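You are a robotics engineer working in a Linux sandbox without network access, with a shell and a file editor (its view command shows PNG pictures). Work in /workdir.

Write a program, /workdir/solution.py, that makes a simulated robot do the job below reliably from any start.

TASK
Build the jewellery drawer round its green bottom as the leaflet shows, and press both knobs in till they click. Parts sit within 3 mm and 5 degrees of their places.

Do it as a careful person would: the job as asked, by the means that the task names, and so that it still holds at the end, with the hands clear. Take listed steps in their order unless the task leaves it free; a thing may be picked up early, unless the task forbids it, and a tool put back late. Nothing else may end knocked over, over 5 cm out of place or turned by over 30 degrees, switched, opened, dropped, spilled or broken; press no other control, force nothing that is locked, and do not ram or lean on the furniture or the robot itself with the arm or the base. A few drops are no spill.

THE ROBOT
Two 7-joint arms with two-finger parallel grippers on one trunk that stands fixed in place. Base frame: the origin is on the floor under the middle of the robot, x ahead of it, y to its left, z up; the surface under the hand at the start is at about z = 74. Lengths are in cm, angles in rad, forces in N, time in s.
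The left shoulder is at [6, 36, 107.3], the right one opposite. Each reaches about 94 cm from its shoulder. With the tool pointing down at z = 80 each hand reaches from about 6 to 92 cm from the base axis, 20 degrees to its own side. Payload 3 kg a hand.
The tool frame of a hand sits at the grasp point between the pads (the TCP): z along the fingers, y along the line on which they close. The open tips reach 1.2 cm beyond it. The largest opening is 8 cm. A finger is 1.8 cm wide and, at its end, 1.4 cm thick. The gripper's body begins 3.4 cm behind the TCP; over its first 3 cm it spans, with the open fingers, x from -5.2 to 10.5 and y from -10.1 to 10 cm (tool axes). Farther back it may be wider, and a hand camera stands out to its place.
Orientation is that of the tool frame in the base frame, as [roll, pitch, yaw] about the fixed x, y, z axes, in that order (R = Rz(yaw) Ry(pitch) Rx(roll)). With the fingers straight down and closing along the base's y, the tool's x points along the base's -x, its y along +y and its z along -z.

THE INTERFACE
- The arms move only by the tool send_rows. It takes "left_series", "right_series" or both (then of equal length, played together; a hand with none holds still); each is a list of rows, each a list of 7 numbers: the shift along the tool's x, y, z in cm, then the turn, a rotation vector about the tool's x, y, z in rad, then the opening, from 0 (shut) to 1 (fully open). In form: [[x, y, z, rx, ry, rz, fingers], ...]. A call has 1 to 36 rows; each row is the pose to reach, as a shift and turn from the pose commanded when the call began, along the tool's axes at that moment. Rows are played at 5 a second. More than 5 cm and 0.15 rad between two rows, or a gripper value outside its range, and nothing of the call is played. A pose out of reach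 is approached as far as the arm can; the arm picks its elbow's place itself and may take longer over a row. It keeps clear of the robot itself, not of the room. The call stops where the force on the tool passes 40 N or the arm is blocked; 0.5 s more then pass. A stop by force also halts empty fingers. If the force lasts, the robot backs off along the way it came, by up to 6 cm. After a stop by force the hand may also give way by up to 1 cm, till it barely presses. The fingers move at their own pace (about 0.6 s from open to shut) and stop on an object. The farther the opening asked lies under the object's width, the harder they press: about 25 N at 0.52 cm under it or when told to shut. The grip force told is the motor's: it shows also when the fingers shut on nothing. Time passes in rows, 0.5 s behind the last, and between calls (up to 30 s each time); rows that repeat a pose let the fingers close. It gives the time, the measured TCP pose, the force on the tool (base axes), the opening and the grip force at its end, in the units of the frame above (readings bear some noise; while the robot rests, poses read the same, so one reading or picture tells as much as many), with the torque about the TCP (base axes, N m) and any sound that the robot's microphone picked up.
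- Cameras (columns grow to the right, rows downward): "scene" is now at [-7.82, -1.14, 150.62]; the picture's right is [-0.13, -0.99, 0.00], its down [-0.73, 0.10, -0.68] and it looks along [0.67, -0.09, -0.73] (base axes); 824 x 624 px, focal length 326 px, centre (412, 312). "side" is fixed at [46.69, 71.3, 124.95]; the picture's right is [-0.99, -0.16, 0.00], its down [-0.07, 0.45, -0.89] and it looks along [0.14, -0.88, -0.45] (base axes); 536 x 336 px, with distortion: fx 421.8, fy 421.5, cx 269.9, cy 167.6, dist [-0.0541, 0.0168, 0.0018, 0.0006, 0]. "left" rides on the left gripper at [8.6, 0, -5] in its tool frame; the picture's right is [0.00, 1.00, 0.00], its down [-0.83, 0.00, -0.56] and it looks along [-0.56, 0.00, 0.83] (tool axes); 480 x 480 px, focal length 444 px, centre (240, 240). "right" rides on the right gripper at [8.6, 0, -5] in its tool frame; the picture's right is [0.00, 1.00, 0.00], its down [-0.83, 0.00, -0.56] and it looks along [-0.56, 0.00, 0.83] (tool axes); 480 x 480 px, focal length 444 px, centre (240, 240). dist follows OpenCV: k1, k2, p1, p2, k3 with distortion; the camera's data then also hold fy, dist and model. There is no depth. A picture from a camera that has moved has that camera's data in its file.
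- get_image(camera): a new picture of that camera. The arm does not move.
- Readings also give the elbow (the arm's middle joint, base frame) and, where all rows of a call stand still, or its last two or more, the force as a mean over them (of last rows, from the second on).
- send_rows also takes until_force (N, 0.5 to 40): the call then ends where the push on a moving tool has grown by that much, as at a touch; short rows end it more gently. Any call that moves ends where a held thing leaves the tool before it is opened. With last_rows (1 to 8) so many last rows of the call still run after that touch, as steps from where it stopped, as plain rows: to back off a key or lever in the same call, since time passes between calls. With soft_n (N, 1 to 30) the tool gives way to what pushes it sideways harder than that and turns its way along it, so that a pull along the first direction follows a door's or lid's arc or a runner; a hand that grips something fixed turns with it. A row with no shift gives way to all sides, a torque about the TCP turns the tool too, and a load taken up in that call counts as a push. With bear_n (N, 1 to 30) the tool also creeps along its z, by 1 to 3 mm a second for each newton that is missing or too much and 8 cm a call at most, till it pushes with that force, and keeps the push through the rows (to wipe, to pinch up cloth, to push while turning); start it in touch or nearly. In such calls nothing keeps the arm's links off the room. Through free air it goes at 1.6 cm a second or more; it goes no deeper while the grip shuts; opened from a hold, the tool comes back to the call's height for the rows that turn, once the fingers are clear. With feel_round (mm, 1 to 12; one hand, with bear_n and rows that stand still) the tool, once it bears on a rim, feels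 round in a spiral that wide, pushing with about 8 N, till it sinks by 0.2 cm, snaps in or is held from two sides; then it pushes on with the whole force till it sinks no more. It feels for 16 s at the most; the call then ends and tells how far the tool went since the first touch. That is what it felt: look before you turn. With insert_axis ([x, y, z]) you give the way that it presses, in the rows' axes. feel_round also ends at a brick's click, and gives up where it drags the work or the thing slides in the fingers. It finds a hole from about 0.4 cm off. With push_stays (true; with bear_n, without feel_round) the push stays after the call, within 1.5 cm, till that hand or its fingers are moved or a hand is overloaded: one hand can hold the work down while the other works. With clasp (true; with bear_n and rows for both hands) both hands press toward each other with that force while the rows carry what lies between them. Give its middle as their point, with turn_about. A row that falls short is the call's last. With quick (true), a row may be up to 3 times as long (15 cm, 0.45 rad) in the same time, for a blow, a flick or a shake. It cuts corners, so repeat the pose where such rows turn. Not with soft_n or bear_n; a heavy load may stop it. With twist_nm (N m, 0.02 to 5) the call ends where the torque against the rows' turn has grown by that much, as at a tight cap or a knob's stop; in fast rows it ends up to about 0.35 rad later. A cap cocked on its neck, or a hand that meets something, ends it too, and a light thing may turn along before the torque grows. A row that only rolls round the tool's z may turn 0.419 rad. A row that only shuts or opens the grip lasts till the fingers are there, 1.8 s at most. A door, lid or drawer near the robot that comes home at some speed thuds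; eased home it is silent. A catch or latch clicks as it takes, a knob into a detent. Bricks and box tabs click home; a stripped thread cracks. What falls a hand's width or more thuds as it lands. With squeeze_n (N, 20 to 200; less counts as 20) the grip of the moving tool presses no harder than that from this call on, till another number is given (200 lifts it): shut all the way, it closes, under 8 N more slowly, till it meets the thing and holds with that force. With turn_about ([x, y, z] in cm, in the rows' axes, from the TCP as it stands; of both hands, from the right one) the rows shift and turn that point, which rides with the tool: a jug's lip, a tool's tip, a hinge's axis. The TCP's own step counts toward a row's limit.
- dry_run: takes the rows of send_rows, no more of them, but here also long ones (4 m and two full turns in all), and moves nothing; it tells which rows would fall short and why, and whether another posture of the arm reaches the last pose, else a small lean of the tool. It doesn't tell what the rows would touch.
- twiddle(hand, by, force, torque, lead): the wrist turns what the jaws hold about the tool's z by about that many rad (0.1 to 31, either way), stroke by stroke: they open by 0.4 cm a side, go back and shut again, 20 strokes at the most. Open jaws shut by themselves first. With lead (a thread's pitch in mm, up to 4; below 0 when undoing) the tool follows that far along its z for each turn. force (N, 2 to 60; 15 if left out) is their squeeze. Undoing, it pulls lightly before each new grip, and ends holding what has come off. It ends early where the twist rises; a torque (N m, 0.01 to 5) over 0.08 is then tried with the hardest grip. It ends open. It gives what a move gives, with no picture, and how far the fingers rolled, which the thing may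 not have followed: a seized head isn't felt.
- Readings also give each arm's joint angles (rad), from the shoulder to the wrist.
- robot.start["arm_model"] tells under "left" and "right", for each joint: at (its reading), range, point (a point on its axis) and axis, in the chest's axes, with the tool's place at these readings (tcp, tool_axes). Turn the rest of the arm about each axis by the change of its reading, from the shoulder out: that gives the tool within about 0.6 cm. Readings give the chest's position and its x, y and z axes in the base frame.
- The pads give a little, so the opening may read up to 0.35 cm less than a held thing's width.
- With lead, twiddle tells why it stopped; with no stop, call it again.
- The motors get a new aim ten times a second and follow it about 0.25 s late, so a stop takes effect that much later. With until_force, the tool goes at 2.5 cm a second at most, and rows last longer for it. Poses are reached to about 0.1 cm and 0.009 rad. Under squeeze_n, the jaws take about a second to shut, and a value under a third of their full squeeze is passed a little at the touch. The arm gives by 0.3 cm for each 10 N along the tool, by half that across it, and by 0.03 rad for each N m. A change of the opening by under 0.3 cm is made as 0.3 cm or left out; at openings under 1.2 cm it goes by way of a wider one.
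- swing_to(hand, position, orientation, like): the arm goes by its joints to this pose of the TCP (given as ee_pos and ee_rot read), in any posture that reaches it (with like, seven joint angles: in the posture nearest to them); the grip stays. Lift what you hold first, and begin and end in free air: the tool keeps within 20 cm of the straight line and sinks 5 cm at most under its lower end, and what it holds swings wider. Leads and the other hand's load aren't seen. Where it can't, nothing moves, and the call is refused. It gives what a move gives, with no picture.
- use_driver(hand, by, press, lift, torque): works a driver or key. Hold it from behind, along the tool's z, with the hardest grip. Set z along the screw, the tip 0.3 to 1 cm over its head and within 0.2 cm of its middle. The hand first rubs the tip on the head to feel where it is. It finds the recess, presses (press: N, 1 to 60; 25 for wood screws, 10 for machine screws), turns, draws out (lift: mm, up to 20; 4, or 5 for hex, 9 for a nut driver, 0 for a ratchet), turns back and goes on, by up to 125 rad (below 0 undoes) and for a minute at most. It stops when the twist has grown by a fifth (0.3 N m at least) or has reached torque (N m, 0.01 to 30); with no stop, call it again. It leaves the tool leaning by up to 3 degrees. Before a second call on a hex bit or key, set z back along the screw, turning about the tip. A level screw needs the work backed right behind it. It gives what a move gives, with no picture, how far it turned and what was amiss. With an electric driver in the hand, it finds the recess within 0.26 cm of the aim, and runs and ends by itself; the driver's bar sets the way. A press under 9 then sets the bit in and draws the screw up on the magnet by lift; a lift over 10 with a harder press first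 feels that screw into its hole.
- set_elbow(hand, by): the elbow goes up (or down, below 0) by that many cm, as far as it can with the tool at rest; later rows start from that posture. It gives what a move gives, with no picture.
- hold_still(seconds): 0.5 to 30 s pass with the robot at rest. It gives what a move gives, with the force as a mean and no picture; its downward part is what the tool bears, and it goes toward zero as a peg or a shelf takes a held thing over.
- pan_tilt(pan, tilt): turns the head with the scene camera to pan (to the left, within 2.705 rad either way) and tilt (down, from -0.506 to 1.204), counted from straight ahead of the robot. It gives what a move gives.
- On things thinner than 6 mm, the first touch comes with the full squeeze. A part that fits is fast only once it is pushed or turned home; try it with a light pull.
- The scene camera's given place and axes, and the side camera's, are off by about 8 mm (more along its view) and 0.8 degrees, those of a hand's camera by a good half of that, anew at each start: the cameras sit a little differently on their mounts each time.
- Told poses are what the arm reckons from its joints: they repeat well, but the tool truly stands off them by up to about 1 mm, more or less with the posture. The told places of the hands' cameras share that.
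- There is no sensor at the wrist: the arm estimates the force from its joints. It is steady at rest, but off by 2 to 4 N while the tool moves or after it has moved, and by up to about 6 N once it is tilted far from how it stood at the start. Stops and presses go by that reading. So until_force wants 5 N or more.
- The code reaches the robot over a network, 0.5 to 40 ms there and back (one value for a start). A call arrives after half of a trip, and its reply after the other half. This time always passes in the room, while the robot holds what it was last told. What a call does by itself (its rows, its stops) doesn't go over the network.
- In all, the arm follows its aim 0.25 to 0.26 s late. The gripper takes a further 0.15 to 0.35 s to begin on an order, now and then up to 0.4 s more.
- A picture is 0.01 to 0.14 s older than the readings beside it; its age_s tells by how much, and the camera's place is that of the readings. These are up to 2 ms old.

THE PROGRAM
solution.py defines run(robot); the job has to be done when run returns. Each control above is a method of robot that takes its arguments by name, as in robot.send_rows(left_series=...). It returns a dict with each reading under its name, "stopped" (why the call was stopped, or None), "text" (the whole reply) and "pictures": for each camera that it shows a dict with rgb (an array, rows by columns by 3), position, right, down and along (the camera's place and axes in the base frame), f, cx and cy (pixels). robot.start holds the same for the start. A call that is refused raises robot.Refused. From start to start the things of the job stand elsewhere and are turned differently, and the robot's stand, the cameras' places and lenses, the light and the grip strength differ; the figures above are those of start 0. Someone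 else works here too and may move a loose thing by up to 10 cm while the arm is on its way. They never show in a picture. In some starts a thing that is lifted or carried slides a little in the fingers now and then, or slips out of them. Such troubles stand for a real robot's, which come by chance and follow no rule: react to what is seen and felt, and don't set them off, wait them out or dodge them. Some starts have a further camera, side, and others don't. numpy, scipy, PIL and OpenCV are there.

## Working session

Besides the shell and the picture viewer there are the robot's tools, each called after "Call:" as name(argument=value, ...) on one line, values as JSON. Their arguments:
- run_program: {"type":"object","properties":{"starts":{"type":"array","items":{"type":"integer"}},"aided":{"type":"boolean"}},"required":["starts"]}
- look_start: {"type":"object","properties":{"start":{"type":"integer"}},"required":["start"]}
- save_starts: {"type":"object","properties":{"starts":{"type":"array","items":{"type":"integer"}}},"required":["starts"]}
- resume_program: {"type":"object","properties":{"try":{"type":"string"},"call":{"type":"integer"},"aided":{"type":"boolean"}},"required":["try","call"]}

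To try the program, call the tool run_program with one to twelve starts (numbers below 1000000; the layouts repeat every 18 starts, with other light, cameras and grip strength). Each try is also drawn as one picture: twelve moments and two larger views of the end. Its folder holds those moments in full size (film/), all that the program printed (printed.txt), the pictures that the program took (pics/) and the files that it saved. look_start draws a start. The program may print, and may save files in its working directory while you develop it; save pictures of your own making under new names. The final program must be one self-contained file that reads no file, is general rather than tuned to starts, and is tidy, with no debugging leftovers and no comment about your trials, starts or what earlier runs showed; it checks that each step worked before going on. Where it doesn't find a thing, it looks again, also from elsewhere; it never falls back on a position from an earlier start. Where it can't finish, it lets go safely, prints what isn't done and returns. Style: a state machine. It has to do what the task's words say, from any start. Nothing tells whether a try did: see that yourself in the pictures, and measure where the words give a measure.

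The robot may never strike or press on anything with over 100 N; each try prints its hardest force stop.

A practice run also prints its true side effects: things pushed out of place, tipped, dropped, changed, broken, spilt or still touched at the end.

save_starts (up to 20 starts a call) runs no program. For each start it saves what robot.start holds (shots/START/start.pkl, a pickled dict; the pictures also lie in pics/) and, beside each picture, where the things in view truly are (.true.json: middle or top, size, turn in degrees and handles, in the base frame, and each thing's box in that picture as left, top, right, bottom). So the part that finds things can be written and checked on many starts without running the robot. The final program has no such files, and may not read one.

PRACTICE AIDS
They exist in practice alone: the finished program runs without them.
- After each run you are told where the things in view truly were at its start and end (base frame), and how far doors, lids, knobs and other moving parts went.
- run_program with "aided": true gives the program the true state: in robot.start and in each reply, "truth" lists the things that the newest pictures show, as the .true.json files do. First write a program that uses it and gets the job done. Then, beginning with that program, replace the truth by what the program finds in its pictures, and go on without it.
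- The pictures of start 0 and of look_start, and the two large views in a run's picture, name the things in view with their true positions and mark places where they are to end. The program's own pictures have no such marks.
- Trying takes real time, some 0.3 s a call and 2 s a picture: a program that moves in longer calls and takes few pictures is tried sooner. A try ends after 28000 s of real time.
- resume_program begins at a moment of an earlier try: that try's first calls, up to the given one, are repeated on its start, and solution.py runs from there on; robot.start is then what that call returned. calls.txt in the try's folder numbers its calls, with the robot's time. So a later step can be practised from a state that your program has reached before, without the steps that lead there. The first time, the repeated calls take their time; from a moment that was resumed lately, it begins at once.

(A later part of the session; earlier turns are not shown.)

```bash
    way = [tool, tool @ shift(z=-2), tool @ shift(z=-4.5), tool @ shift(z=-9), shift(z=2.5) @ tool]
    for margin in (0.7, 0.45, 0.25):
        opening = min(grip.width + 2 * margin, 8)
        if all(hand_room(pose, opening, scene) >= 0 for pose in way):
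            return opening
    return None


def plan_move(thing, grips, seats, arms, scene):
    """The best way to take a thing to one of the seats, or None; the first arm is preferred."""
    scene = [other for other in scene if other is not thing]
    places = [(seat, shift(z=seat.release) @ seat.locate()) for seat in seats]
    options = []
    for arm, grip in itertools.product(arms, list(grips)):
        pick = thing.pose @ grip.tool
        first = min(arm.slack(pick), arm.slack(pick @ shift(z=-9)))
        for seat, place in places if first > 0 else ():
            second = arm.slack(place @ grip.tool)
            if second > 0:
                swing = abs(arm.bearings(pick)[0] - arm.bearings(place @ grip.tool)[0])
                strain = 0.15 * max(3 - first, 0) + 0.2 * max(4 - second, 0)
                options.append((grip.cost + strain + 0.1 * swing + 0.2 * (arm is not arms[0]), arm, grip, seat, place))
    openings = {}
    for _, arm, grip, seat, place in sorted(options, key=lambda option: option[0]):
        if id(grip) not in openings:
            openings[id(grip)] = free_opening(thing, grip, scene)
        if openings[id(grip)] and all(hand_room(shift(z=up) @ place @ grip.tool, grip.width + 0.5, scene) >= 0
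                                      for up in (0, 2)):
            return Move(thing, arm, Grip(grip.tool, grip.width, grip.cost, openings[id(grip)]), seat)
    return None


def guided_pose(step, built):
    """The pose at which a part best meets its mates as they now stand."""
    frame = built["bottom"].pose
    rows, offsets = list(0.01 * np.eye(3)), [0.0] * 3
    for name, u, v, ways in step.mates:
        moved = carry(inverse(frame) @ drawer_frame(name, built[name], frame), [u, v, 0]) - [u, v, 0]
        for axis, row in enumerate(([1, 0, -v], [0, 1, u])):
            if "uv"[axis] in ways:
                rows.append(row)
                offsets.append(moved[axis])
    du, dv, turn = np.linalg.lstsq(np.array(rows), np.array(offsets), rcond=None)[0]
    return level(frame) @ shift(du, dv) @ spin(Z, turn) @ PLACES[step.name]


def level(pose):
    return pose_of(pose[:3, 3], yaw_of(pose) * Z)


def drawer_frame(name, thing, near):
    """The drawer's frame as one built-in part has it, of the like ones the nearest to a given frame."""
    count = LIKE_TURNED.get(thing.kind, 1)
    turn = yaw_of(near) - yaw_of(thing.pose)
    turn = turn if thing.kind == "knob" else np.rint(turn * count / (2 * np.pi)) * 2 * np.pi / count
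    return level(thing.pose @ spin(Z, turn)) @ inverse(PLACES[name])


DRAWER = Shape([box(10.3, (-6, 8), (0, 5)), box(11.3, (-7.5, -5.9), (0, 5)), box(6.6, (-9, -7), (0, 5))])
DRAWER_POINTS = wire(DRAWER.solids, 0.7)


def swept(start, goal):
    """Points along the rim of the bottom on its way from one pose to another."""
    turn, way = wrap(yaw_of(goal) - yaw_of(start)), goal[:3, 3] - start[:3, 3]
    skin = SHAPES["bottom"].skin
    return np.vstack([carry(nudged(start, t * np.r_[way, turn * Z], start[:3, 3]), skin[::2])
                      for t in np.linspace(0, 1, 3 + int(norm(way) / 3 + abs(turn) * 5))])


def in_the_way(things, start, site):
    """The things that lie on the bottom, on its way to a site or where the drawer will stand."""
    way, drawer = swept(start, site), Thing("drawer", site, DRAWER)
    return [thing for thing in things if room(way, [thing]) < 0.3 * (apart(start, site)[0] > 0.01)
            or (thing.kind != "face" and room(carry(thing.pose, thing.shape.skin), [drawer]) < 0.8)
            or room(carry(thing.pose, thing.shape.skin), [Thing("bottom", shift(z=0.4) @ start)]) < 0]


def plan_site(bottom, loose, fixed, arms):
    """Where to build: near the bottom, in reach of both hands, with room for them all round."""
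    leaflet = next(thing for thing in fixed if thing.kind == "leaflet")
    start = bottom.pose
    askew = wrap(-np.pi / 2 - yaw_of(start))
    turns = {0.0, askew, *np.linspace(0, askew, 1 + int(abs(askew) / 0.2))}
    options = []
    for dx, dy, turn in itertools.product(np.arange(-14, 7), np.arange(-12, 16), turns):
        site = nudged(start, np.r_[dx, dy, 0, turn * Z], start[:3, 3])
        cost = (np.hypot(dx, dy) + 8 * abs(turn)) * 0.3 + 1.5 * bool(dx or dy or turn)
        cost += 12 * max(abs(askew - turn) - 0.3, 0)
        for arm in arms:
            far = norm(carry(site, [(u, v, 0) for u in (-8, 8) for v in (-3, 2)])[:, :2] - arm.shoulder[:2]).max()
            cost += 0.4 * max(far - 76, 0) + 0.8 * max(far - 80, 0)
        options.append((cost, site))
    best, least = None, np.inf
    for cost, site in sorted(options, key=lambda option: option[0]):
        if cost > least:
            break
        hands = [site @ shift(0, 6.4, 4.4) @ DOWN] + [site @ shift(u, -1, 4.4) @ spin(Z, ALONG_X) @ DOWN for u in (-9.8, 9.8)]
        if (room(carry(site, DRAWER_POINTS), fixed) > 1.2 and min(hand_room(hand, 2, [leaflet]) for hand in hands) > 1.2
                and room(swept(start, site), fixed) > -0.01):
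            cost += sum(6 if thing.kind == "face" else 2.5 for thing in in_the_way(loose, start, site))
            if cost < least:
                best, least = site, cost
    if best is None:
        raise Trouble("there is no room to build the drawer")
    return best


def plan_route(arm, goal, scene, load=None):
    """Waypoints to a goal: up, over everything and down. load are points in the tool frame."""
    start = arm.aim
    hang = max(1.5, *(-carry(pose, load)[:, 2].min() + pose[2, 3] for pose in (start, goal))) if load is not None else 3.0
    best, most = None, -np.inf
    for extra, back in ((0, 0), (0, 6), (5, 0), (5, 12), (14, 8), (24, 0)):
        height = TABLE + 6.8 + hang + extra
        ends = [shift(z=max(height - pose[2, 3], 0)) @ pose for pose in (start, goal)]
        route = [ends[0], *[shift(x=-back) @ end for end in ends if back], ends[1], goal]
        poses = [pose for a, b in zip(route[:-2], route[1:-1]) for pose in arm.between(a, b, 3, 0.2)]
        spare = min(min(hand_room(pose, arm.opening, scene), arm.slack(pose) + 1.8,
                        4 if load is None else room(carry(pose, load), scene)) for pose in poses)
        if spare > most:
            best, most = route, spare
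        if spare > 0.8:
            break
    if most < -0.3:
        raise Trouble(f"the {arm.name} hand finds no free way")
    return best


def vantages(arm, target, distance, scene, count):
    """Poses from which the hand's camera sees a point steeply from above, well apart from each other."""
    heading = arm.bearings(arm.aim)[0]
    options = []
    for turn, slant in itertools.product(np.arange(-5, 6) * np.pi / 6, (0.05, 0.2, 0.35, 0.5, 0.65, 0.8)):
        pose = arm.aiming(target, distance, heading + turn, slant)
        if arm.slack(pose) > 1:
            options.append((slant + 0.2 * abs(arm.bearings(pose)[0] - heading), pose))
    chosen = []
    for _, pose in sorted(options, key=lambda option: option[0]):
        eyes = [(other @ arm.mount)[:3, 3] for other in chosen]
        if (len(chosen) < count and all(norm((pose @ arm.mount)[:3, 3] - eye) > 0.4 * distance for eye in eyes)
                and hand_room(pose, 8, scene) > 1.5):
            chosen.append(pose)
    return chosen

E
cat > dev/p5_job.py <<'E'
# ---------------------------------------------------------------------------------------- the job

class Job:
    """The state machine. Each state is a method that returns the next state."""

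    TRIES = 7

    def __init__(self, robot):
        self.arms = [Arm(robot, "left"), Arm(robot, "right")]
        self.fixed, self.loose, self.built = [], [], {}
        self.mat = self.site = self.move = self.missing = None
        self.held = self.held_bias = None
        self.clicked = set()
        self.troubles = collections.Counter()
        self.given_up = set()

    @property
    def scene(self):
        return [*self.fixed, *self.loose, *self.built.values()]

    @property
    def step(self):
        """The first step of the leaflet that is still to be done."""
        return next((step for step in STEPS if step.name not in self.built and step.name not in self.given_up), None)

    def others(self, thing):
        return [other for other in self.scene if other is not thing]

    def run(self):
        state = self.survey
        while state:
            try:
                state = state()
            except Trouble as trouble:
                state = self.recover(state, trouble)

    # -- getting about

    def use(self, arm):
        """Makes an arm the working one, with the other out of the way."""
        if arm is not self.arms[0]:
            self.park()
            self.arms.reverse()
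        return arm

    def park(self):
        self.travel(self.arms[0].rest)

    def travel(self, goal, **options):
        arm, load, scene = self.arms[0], None, self.scene
        if self.held is not None:
            load, scene = carry(self.held, self.move.thing.shape.skin), self.others(self.move.thing)
        route = plan_route(arm, goal, scene, load)
        if apart(arm.aim, route[0])[0] > 0.1:
            arm.go(route[0], stride=1.5, dwell=0)
        low = apart(route[-2], goal)[0] > 0.1
        arm.go(*route[1:-1], stride=3.0 if load is not None else 4.0, dwell=0 if low else 2, **options)
        if low:
            arm.go(goal, stride=1.2, dwell=2)

    def views_of(self, target, distance, count):
        """Pictures of a point from some sides, by the working arm if it gets there."""
        for arm in list(self.arms):
            poses = vantages(arm, target, distance, self.scene, count)
            if poses:
                self.use(arm).opening = 8.0
                views = []
                for pose in poses:
                    self.travel(pose)
                    views.append(arm.look())
                return views
        raise Trouble("no camera gets a view of the place")

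    def overview(self):
        """Pictures of the whole table by both hands, from above everything that stands on it."""
        views = []
        for arm in self.arms:
            arm.opening = 8.0
            arm.go(shift(z=max(105 - arm.pose[2, 3], 0)) @ arm.aim, arm.rest)
        for arm in self.arms:
            for x, y, distance, yaw, slant in (
                    (45, 33, 39.5, 0, 0), (62, 33, 39.5, 0, 0.1), (82, 33, 42, 0, 0.42), (80, 10, 42.5, 0, 0.46),
                    (62, 10, 40, 0, 0.15), (45, 10, 39.5, 0, 0), (56, 8, 41, -1.3, 0.2), (64, 5, 44, -2.4, 0.5),
                    (72, 15, 44, -0.6, 0.55), (66, 28, 42, 1.0, 0.3)):
                arm.go(arm.aiming((x, y * arm.side, TABLE), distance, yaw * arm.side, slant), dwell=2)
                views.append(arm.look())
            arm.go(arm.rest)
        return views

    # -- states: finding things

    def survey(self):
        views = self.overview()
        for arm in self.arms:
            own = [view for view in views if view.arm is arm]
            arm.mount = mean_pose([inverse(view.tool) @ view.told for view in own])
            calibrate(arm, own)
        self.take_stock(Finder(views))
        return self.make_room

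    def take_stock(self, finder):
        found, racks = [], []
        for kinds, count, stance in KIT:
            left = list(kinds)
            for _ in range(count):
                thing, merit = finder.find(left, stance, found + racks)
                if merit < 0.2:
                    raise Trouble(f"a {left[0]} is not in sight")
                found.append(thing)
                if len(left) > 1:
                    left.remove(thing.kind)
            for members, height in RACKS:
                if kinds[0] == members[-1]:
                    racks.append(rack_under([thing for thing in found if thing.kind in members], height))
        self.mat = finder.mat
        self.fixed = racks + [thing for thing in found if thing.kind in ("leaflet", "stand")]
        self.loose = [thing for thing in found if thing.kind in HOLDS]
        bottom = next(thing for thing in found if thing.kind == "bottom")
        if bottom.pose[0, 1] < 0:
            bottom.pose = bottom.pose @ spin(Z, np.pi)
        self.built = {"bottom": bottom}

    def search(self):
        """Looks for the missing thing round its last place, then all over the table."""
        thing = self.missing
        for wide in (False, True):
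            views = self.overview() if wide else self.views_of([*thing.middle[:2], TABLE], 36, 3)
            finder = Finder(views, self.mat)
            matches = [finder.find([thing.kind], stance, self.others(thing)) for stance in stances(thing.kind)]
            match, merit = max(matches, key=lambda pair: pair[1])
            if merit > 0.28:
                if thing.kind == "bottom" and match.pose[0, 1] < 0:
                    match.pose = match.pose @ spin(Z, np.pi)
                thing.pose, self.missing = match.pose, None
                print(f"found the {thing.kind} again")
                return self.plan if "face" in self.built else self.make_room
        raise Trouble(f"the {thing.kind} is not in sight")

    def track(self, thing, views, place, support=0.5):
        """Measures a resting thing anew; if it is not there, it is missing."""
        fit = Fit([thing], views, resting(place, min(2.5 * place / thing.shape.size.max(), 0.15), 0.08), self.scene)
        if fit.support < support or not has_colour(thing, views, self.scene):
            fit.undo()
            self.missing = thing
            raise Trouble(f"the {thing.kind} is not where it was")

    # -- states: the bottom

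    def make_room(self):
        bottom = self.built["bottom"]
        self.site = plan_site(bottom, [thing for thing in self.loose if not racked(thing)], self.fixed, self.arms)
        for thing in in_the_way([thing for thing in self.loose if not racked(thing)], bottom.pose, self.site):
            self.move = self.plan_aside(thing, lambda moved: True)
            return self.pick
        return self.slide_bottom

    def slide_bottom(self):
        """Slides the bottom to the site under the fingertips: by its ends to turn it, else by its middle."""
        bottom = self.built["bottom"]
        spread = 0.3
        for _ in range(10):
            self.track(bottom, self.views_of(bottom.middle, 30, 1), spread)
            distance, turn = apart(bottom.pose, self.site)[0], wrap(yaw_of(self.site) - yaw_of(bottom.pose))
            if distance < 0.7 and abs(turn) < 0.05:
                break
            spots = [(u, 0, 0.5) for u in ((-7, 7) if abs(turn) > 0.05 else (0,))]
            spot = max(spots, key=lambda p: abs((carry(self.site, p) - carry(bottom.pose, p)) @ bottom.pose[:3, 1]))
            start, way = carry(bottom.pose, spot), (carry(self.site, spot) - carry(bottom.pose, spot)) * [1, 1, 0]
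            way *= min(1, (4 if spot[0] else 10) / norm(way))
            turn = way @ bottom.pose[:3, 1] / spot[0] / 2.2 if spot[0] else 0.0
            arm, tool = self.plan_touch(start, 3.0, way)
            self.use(arm).opening = 3.0
            self.travel(shift(z=1.2) @ tool)
            if not arm.feel(shift(z=-0.6) @ tool, 6):
                raise Trouble("the fingers did not meet the bottom")
            arm.move(shift(z=-0.35) @ arm.aim, stride=0.2)
            arm.move(nudged(arm.aim, np.r_[way, turn * Z], arm.aim[:3, 3]), stride=0.4)
            arm.go(shift(z=1.5) @ arm.aim, stride=0.4)
            bottom.pose = nudged(bottom.pose, np.r_[way, turn * Z], start)
            spread = 0.7
        self.site = bottom.pose
        self.inspect()
        return self.plan

    def plan_touch(self, point, opening, way=(0, 0, 0), but=None):
        """An arm and a tool pose that put the fingertips on a point and take them some way on."""
        options = []
        for arm, turn, lean in itertools.product(self.arms, np.arange(-6, 6) * np.pi / 6, (0, -0.2, -0.4)):
            yaw = yaw_of(self.built["bottom"].pose) + turn
            tool = pose_of(point + 0.65 * abs(lean) * Z) @ spin(Z, yaw) @ spin(Y, lean) @ DOWN @ shift(z=-1.2)
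            if min(arm.slack(tool), arm.slack(pose_of(way) @ tool)) > 0.5:
                swing = abs(arm.bearings(tool)[0] - arm.bearings(arm.aim)[0])
                options.append((0.2 * swing + 8 * abs(lean) + (arm is not self.arms[0]), arm, tool))
        scene = self.others(but)
        for _, arm, tool in sorted(options, key=lambda option: option[0]):
            if all(hand_room(pose_of(np.multiply(way, t) + 0.2 * Z) @ tool, opening, scene) >= 0 for t in (0, 0.5, 1)):
                return arm, tool
        raise Trouble("the fingertips cannot get at the place")

    # -- states: one part after another

    def seats(self, step):
        count = LIKE_TURNED.get(step.kind, 1)
        dodge = self.built["bottom"].pose[:3, :2] @ step.dodge
        return [Seat(lambda turn=turn: guided_pose(step, self.built) @ spin(Z, turn), list(self.built.values()),
                     step.entry, step.release, dodge, step) for turn in np.arange(count) * 2 * np.pi / count]

    def stand_seats(self, lean):
        """The holes of the stand, for a knob that comes leaning toward the upright hand."""
        stand = next(thing for thing in self.fixed if thing.kind == "stand")
        seats = []
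        for x, turn in itertools.product((-2.5, 2.5), np.arange(12) * np.pi / 6):
            hole = shift(x, 0, 0.55) @ spin(Z, turn)
            askew = shift(z=0.45) @ spin(Y, lean) @ shift(z=-0.45)
            if room(carry(stand.pose @ hole, [[0, 0, 1.4]]), self.loose) > 1:
                seats.append(Seat(lambda pose=hole @ askew: stand.pose @ pose, [stand], 0.7, 0.28, rests=inverse(askew)))
        return seats

    def plan_onward(self, thing, step):
        """The move that takes a thing into the drawer, or a lying knob into the stand, or None."""
        scene = self.others(thing)
        if upright(thing):
            return plan_move(thing, upright_grips(thing, [step.hold]), self.seats(step), self.arms, scene)
        for leans, askew in (((0.85, 0.75), 0.1), ((-0.5,), 0.12), ((0.65, -0.4), 0.22)):
            move = plan_move(thing, lying_grips(leans), self.stand_seats(askew), self.arms, scene)
            if move:
                return move
        return None

    def plan_aside(self, thing, suits):
        """The move that lays a thing on a free spot that suits."""
        grips = list(upright_grips(thing) if upright(thing) else lying_grips((0, -1e-3, 0.3, -0.3, 0.6)))
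        scene = self.others(thing)
        grips = [grip for grip in grips if free_opening(thing, grip, scene)
                 and max(arm.slack(thing.pose @ grip.tool) for arm in self.arms) > 0]
        if not grips:
            raise Trouble(f"the fingers cannot get at the {thing.kind}")
        drawer = [Thing("drawer", pose, DRAWER) for pose in (self.site, self.built["bottom"].pose)]
        flat = shift(z=TABLE - carry(thing.pose, thing.shape.corners)[:, 2].min()) @ thing.pose
        spots = np.mgrid[36:84:2.0, -48:48:2.0, TABLE:TABLE + 1].reshape(3, -1).T
        spots = spots[(self.mat.distance(spots) < -3.5) & np.all([other.distance(spots + 0.3 * Z) > 3 for other in scene + drawer], axis=0)]
        elbow_room = np.array([min(7, room(spot[None] + 0.3 * Z, scene + drawer)) for spot in spots])
        nearest = np.min([norm(spots[:, :2] - arm.shoulder[:2]) for arm in self.arms], axis=0)
        order = 0.15 * norm(spots - thing.middle) - elbow_room + 0.5 * np.maximum(nearest - 64, 0)
        for spot, turn in itertools.product(spots[order.argsort()[:150]], np.array([0, 1, -1, 2, -2, 3, -3, 4]) * np.pi / 4):
            pose = nudged(flat, np.r_[(spot - thing.middle) * [1, 1, 0], turn * Z], thing.middle)
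            skin = carry(pose, thing.shape.skin)
            if room(skin, scene + drawer) > 1.5 and self.mat.distance(skin).max() < -1:
                before, thing.pose = thing.pose, pose
                good = suits(thing)
                thing.pose = before
                move = good and plan_move(thing, grips, [Seat(lambda pose=pose: pose)], self.arms, scene)
                if move:
                    return move
        raise Trouble(f"there is no free spot for the {thing.kind}")

    def plan(self):
        step = self.step
        if step is None:
            return self.finish
        things = sorted((thing for thing in self.loose if thing.kind == step.kind),
                        key=lambda thing: (not upright(thing), norm(thing.middle - self.site[:3, 3])))
        self.move = next(filter(None, (self.plan_onward(thing, step) for thing in things)), None)
        self.move = self.move or self.plan_aside(things[0], lambda moved: self.plan_onward(moved, step))
        return self.pick

    def pick(self):
        thing, grip = self.move.thing, self.move.grip
        arm = self.use(self.move.arm)
        arm.opening = 8.0
        planned = thing.pose
        self.travel(thing.pose @ grip.tool @ shift(z=-9))
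        views = [arm.look()]
        self.track(thing, views, 0.25)
        if norm(thing.pose[:3, 3] - planned[:3, 3]) > 0.5:
            return self.plan if "face" in self.built else self.make_room
        arm.opening = grip.opening
        arm.go(thing.pose @ grip.tool @ shift(z=-3.2), stride=1.2, dwell=3)
        self.track(thing, [views[0], arm.look()], 0.08)
        tool = thing.pose @ grip.tool
        arm.settle(tool @ shift(z=-2.2), np.zeros((1, 3)))
        if arm.feel(tool, 8, 0.3):
            arm.go(arm.aim @ shift(z=-3), stride=1)
            raise Trouble(f"the fingers met something on the way to the {thing.kind}")
        arm.grip(0, squeeze_n=60 if thing.shape.size.max() > 10 else 25)
        if not -0.4 < arm.gap - grip.width < 0.2:
            gap = arm.gap
            arm.grip(grip.opening)
            self.missing = thing
            raise Trouble(f"the fingers closed to {gap:.1f} cm, not on the {thing.kind}")
        self.gauge_grip(arm.look())
        arm.go(shift(z=1.2) @ arm.aim, stride=0.3, dwell=0)
        return self.place

    def gauge_grip(self, view):
        """Measures how a thing that still rests sits in the fingers."""
        thing, grip = self.move.thing, self.move.grip
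        off = inverse(view.tool) @ thing.pose @ grip.tool
        thing.pose = view.tool @ pose_of(off[:3, 3] * [1, 0, 1], turn_of(off) * Y) @ inverse(grip.tool)
        Fit([thing], [view], freedom((0.08, 0.04, 0.05), (0.002, 0.003, 0.002), view.tool), self.scene)
        self.held = inverse(view.tool) @ thing.pose
        self.held_bias = np.eye(4)
        self.held_bias = inverse(self.held_now(view, self.scene)) @ self.held

    def held_now(self, view, scene):
        """The pose in the fingers as one picture has it."""
        thing = self.move.thing
        fits = []
        for slide in (0.1, 0.45):
            probe = Thing(thing.kind, view.tool @ self.held)
            turn = min(slide * 1.5 / thing.shape.size.max() + 0.01, 0.2)
            spread = freedom((slide, 0.02, slide), (0.002, turn, 0.002), view.tool)
            fits.append(Fit([probe], [view], spread, [other for other in scene if other is not thing]))
        fit = max(fits, key=lambda fit: fit.support + 0.08 * (fit is fits[0]))
        return inverse(view.tool) @ fit.things[0].pose @ self.held_bias

    def sight_in(self, views):
        """Measures the held thing and the seat's anchors in the newest picture and those before."""
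        thing, seat, view = self.move.thing, self.move.seat, views[-1]
        now = self.held_now(view, self.scene)
        corners = thing.shape.corners
        slip = norm(carry(now, corners) - carry(self.held, corners)).max()
        if slip > 0.1 + 0.008 * thing.shape.size.max():
            print(f"the {thing.kind} has slid {slip:.2f} cm in the fingers")
            self.held = now
        if seat.anchors:
            for seen in views:
                seen.load = Thing(thing.kind, seen.tool @ self.held)
            fit = Fit(seat.anchors, views, resting(0.12, 0.004, 0.07), self.others(thing))
            if fit.support < 0.35:
                fit.undo()
                raise Trouble("the place for the part is not where it was")

    def seat_tool(self, height, offset=(0, 0, 0)):
        """The tool's pose with the held thing at a height over its seat."""
        seat = self.move.seat
        low = max(seat.release + 0.1, seat.entry - 1.6) if seat.entry > 1 else 0.05
        dodge = np.multiply(seat.dodge, np.clip((height - low) / max(seat.entry - 0.4 - low, 0.1), 0, 1))
        return pose_of(height * Z + dodge + offset) @ seat.locate() @ inverse(self.held)

    def place(self):
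        thing, seat, arm = self.move.thing, self.move.seat, self.move.arm
        self.travel(self.seat_tool(seat.entry + 5))
        views = [arm.look()]
        self.sight_in(views)
        corners = carry(self.held, thing.shape.bounds.corners)
        reach = 0.07
        for u, v in ((0, 0), (0, 0), (1, 0), (-1, 0), (0, 1), (0, -1), (1, 1), (-1, -1), (1, -1), (-1, 1)):
            offset = seat.locate()[:3, :2] @ [reach * u, reach * v] * [1, 1, 0]
            arm.go(self.seat_tool(seat.entry + 0.9, offset), stride=0.8, dwell=2)
            views = [views[0], arm.look()]
            self.sight_in(views)
            arm.settle(self.seat_tool(seat.entry + 0.4, offset), corners)
            height = self.lower(offset)
            if height < seat.release + 0.18:
                return self.let_go
            print(f"the {thing.kind} stopped {height:.2f} cm over its seat")
            arm.go(shift(z=seat.entry + 0.6 - height) @ arm.aim, stride=0.4, dwell=0)
        raise Trouble(f"the {thing.kind} does not go in")

    def lower(self, offset):
        """Lowers the held thing till it is seated or stopped; gives its height over the seat."""
        seat, arm = self.move.seat, self.move.arm
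        last = seat.release or -0.4
        heights = np.linspace(seat.entry + 0.4, last, 2 + int((seat.entry - last) / 0.9))
        for height in heights[1:]:
            arm.trim()
            if arm.feel(self.seat_tool(height, offset)):
                break
        return arm.pose[2, 3] - self.seat_tool(0)[2, 3]

    def let_go(self):
        thing, seat, arm = self.move.thing, self.move.seat, self.move.arm
        thing.pose = seat.locate() @ seat.rests
        self.held = None
        arm.grip(self.move.grip.width + 0.5)
        arm.go(shift(z=2.5) @ arm.aim, stride=0.5, dwell=0)
        if seat.step is None:
            return self.plan if "face" in self.built else self.make_room
        self.loose.remove(thing)
        self.built[seat.step.name] = thing
        if seat.step.press:
            self.press(seat.step)
        return self.check

    def press(self, step):
        """Presses a part home with the shut fingertips."""
        thing = self.built[step.name]
        top = carry(guided_pose(step, self.built), [0, 0, thing.shape.high[2]])
        arm, tool = self.plan_touch(top, 0.0, but=thing)
        self.use(arm).grip(0, squeeze_n=20)
        self.travel(shift(z=step.release + 1.0) @ tool)
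        arm.feel(shift(z=-0.6) @ tool, 6)
        heard = arm.reply["text"]
        arm.feel(shift(z=-1.5) @ tool, step.press - 6, 0.1)
        if "click" in heard + arm.reply["text"]:
            self.clicked.add(step.name)
        print("press", step.name, arm.pose[2, 3] - tool[2, 3], arm.force, step.name in self.clicked)
        arm.go(shift(z=2) @ tool, stride=0.5, dwell=0)

    def inspect(self, newest=None):
        """Measures the drawer as a whole and then each of its parts."""
        parts = list(self.built.values())
        views = self.views_of(self.built["bottom"].middle + 2 * Z, 27, 2)
        Fit([part for part in parts if part is not newest], views, resting(0.2, 0.012, 0.08), self.scene)
        supports = {}
        for name, part in self.built.items():
            size = part.shape.size.max()
            if part is newest:
                spread = freedom((0.12, 0.12, 0.2), (0.1 / size, 0.1 / size, 0.2 / size))
            elif name == "bottom" and "end" in self.built:
                continue
            else:
                spread = resting(0.05 if "end" in self.built else 0.12, 0.1 / size, 0.03)
            supports[name] = Fit([part], views, spread, self.scene).support
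        return supports

    def check(self):
        step = self.move.seat.step
        thing = self.built[step.name]
        supports = self.inspect(thing)
        frame = self.built["bottom"].pose
        off = inverse(frame @ PLACES[step.name]) @ drawer_frame(step.name, thing, frame) @ PLACES[step.name]
        print(f"{step.name}: off {off[:3, 3].round(2)} turned {yaw_of(off):.3f} tilt {thing.pose[2, :2].round(3)}",
              f"support {supports[step.name]:.2f}")
        return self.plan

    # -- states: trouble and the end

    def recover(self, state, trouble):
        print(f"{state.__name__}: {trouble}")
        name = self.step.name if self.step else "end"
        self.troubles[name] += 1
        if self.troubles[name] > self.TRIES or state == self.finish:
            return None
        if self.held is not None:
            return None
        if not self.built:
            return self.survey
        if self.missing:
            return self.search
        return self.plan if "face" in self.built else self.make_room

    def finish(self):
        self.park()
        return None


def mean_pose(poses):
    poses = np.array(poses)
    return pose_of(poses[:, :3, 3].mean(0), Rotation.from_matrix(poses[:, :3, :3]).mean().as_rotvec())


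def rack_under(things, height):
    """The rack in which some things stand side by side."""
    frame = level(things[0].pose)
    frame[2, 3] = TABLE
    corners = np.vstack([carry(inverse(frame) @ thing.pose, thing.shape.corners) for thing in things])
    (x0, y0, _), (x1, y1, _) = corners.min(0) - 0.9, corners.max(0) + 0.9
    return Thing("rack", frame, Shape([box((x0, x1), (y0, y1), (0, height))]))


def racked(thing):
    return any(thing.kind in members for members, _ in RACKS)


def stances(kind):
    if kind == "knob":
        return [LYING]
    return [STANDING, RACKED] if any(kind in members for members, _ in RACKS) else [STANDING]


def has_colour(thing, views, scene):
    return True


def run(robot):
    Job(robot).run()
E
python3 - <<'E'
s=open('/workdir/dev/p0_math.py').read()
s=s.replace('import functools','import collections\nimport functools')
open('/workdir/dev/p0_math.py','w').write(s)
s=open('/workdir/dev/p2_vision.py').read()
s=s.replace('''Shape(make_fingers(arm.gap)))
''','''Shape(make_fingers(arm.gap)))
        self.load = self.fingers
''')
s=s.replace("{*things, *scene, self.fingers}","{*things, *scene, self.fingers, self.load}")
open('/workdir/dev/p2_vision.py','w').write(s)
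E
cat > tmp/t6.py <<'E'
exec(open('/workdir/dev/off.py').read())
class Rb: pass
def mkjob(s):
    r=Rb();r.start=pickle.load(open(f'/workdir/shots/{s%18}/start.pkl','rb'));J=Job(r)
    c=f'tmp/stock{s}.pkl'
    try: J.fixed,J.loose,J.built,J.mat=pickle.load(open(c,'rb'))
    except FileNotFoundError:
        V,arms=survey(s);J.take_stock(Finder(V));pickle.dump((J.fixed,J.loose,J.built,J.mat),open(c,'wb'))
    for a in J.arms: a.aim=a.rest
    return J
def tele(J):
    m=J.move;lean=np.degrees(np.arccos(-(m.thing.pose@m.grip.tool)[2,2]))
    m.thing.pose=m.seat.locate()@m.seat.rests;J.arms.sort(key=lambda a:a is not m.arm)
    if m.seat.step: J.loose.remove(m.thing);J.built[m.seat.step.name]=m.thing
    return m.arm.name[0].upper()+('' if m.seat.step else '*' if not m.seat.anchors else '+')+m.thing.kind[:6].strip()+('%.0f'%lean if lean>2 else '')
if __name__=='__main__':
  for s in map(int,sys.argv[1:]):
    J=mkjob(s);t=time.time();L=[]
    try:
        while J.make_room()==J.pick and len(L)<8: L.append(tele(J))
        b=J.built['bottom'];L.append('SITE %s %.0f->%.0f'%((J.site[:2,3]-b.pose[:2,3]).round(),np.degrees(yaw_of(b.pose)),np.degrees(yaw_of(J.site))));b.pose=J.site
        while J.plan()==J.pick and len(L)<40: L.append(tele(J))
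    except Trouble as e: L.append('TROUBLE '+str(e))
    print(s,'%.0fs'%(time.time()-t),*L,flush=True)
E
export OMP_NUM_THREADS=1 OPENBLAS_NUM_THREADS=1; python3 tmp/t6.py 0 19 20 22 24 > tmp/a.txt & python3 tmp/t6.py 25 28 29 31 33 > tmp/b.txt; wait; cat tmp/a.txt tmp/b.txt
```

```text
Still running in the background as job /tmp/bash_jobs.1000/0252d7eba1d7 (pid 2510).
```

```bash
cd /workdir; cat tmp/a.txt tmp/b.txt; cat /tmp/bash_jobs.1000/0252d7eba1d7/stderr | tail -20; ps aux | grep t6.py | head
```

```text
0 1s SITE [-7. 11.] -21->-90 Lface Lleft s Rright Rend Rlong d Lshort Lshort Rroll Rroll Rroll TROUBLE the fingers cannot get at the pillow
19 81s SITE [-2. -1.] -92->-92 Lface Lleft s Lright Lend Llong d Lshort Lshort Lroll Rroll Rroll TROUBLE there is no free spot for the pillow
20 78s SITE [-7.  1.] -92->-92 Lface Lleft s Lright Rend Llong d Lshort Lshort Rroll Rroll Rroll9 TROUBLE there is no free spot for the pillow
22 149s L*pull SITE [-2.  0.] -89->-89 Lface Lleft s Lright Lend Llong d Lshort Lshort Lroll Lroll Rroll TROUBLE there is no free spot for the pillow
24 229s SITE [-3.  3.] -80->-90 Lface Lleft s Lright Rend Rlong d Lshort Lshort Rroll Rroll Rroll TROUBLE there is no free spot for the pillow
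25 146s L*roll SITE [-4.  1.] -84->-90 Lface Lleft s Rright Rend Rlong d Lshort Lshort Rroll Rroll Rroll TROUBLE there is no free spot for the pillow
28 146s SITE [-7. -5.] -91->-90 Lface Lleft s Lright Lend Llong d Lshort Lshort Rroll Rroll Rroll17 TROUBLE there is no free spot for the pillow
29 1s TROUBLE the fingers cannot get at the knob
31 141s SITE [-4.  5.] -96->-96 Lface Lleft s Lright Lend Llong d Lshort Lshort Rroll Rroll17 Rroll TROUBLE there is no free spot for the pillow
33 1s TROUBLE the fingers cannot get at the knob
agent     2657  0.0  0.0   4320  2676 ?        S    01:42   0:00 grep t6.py
```

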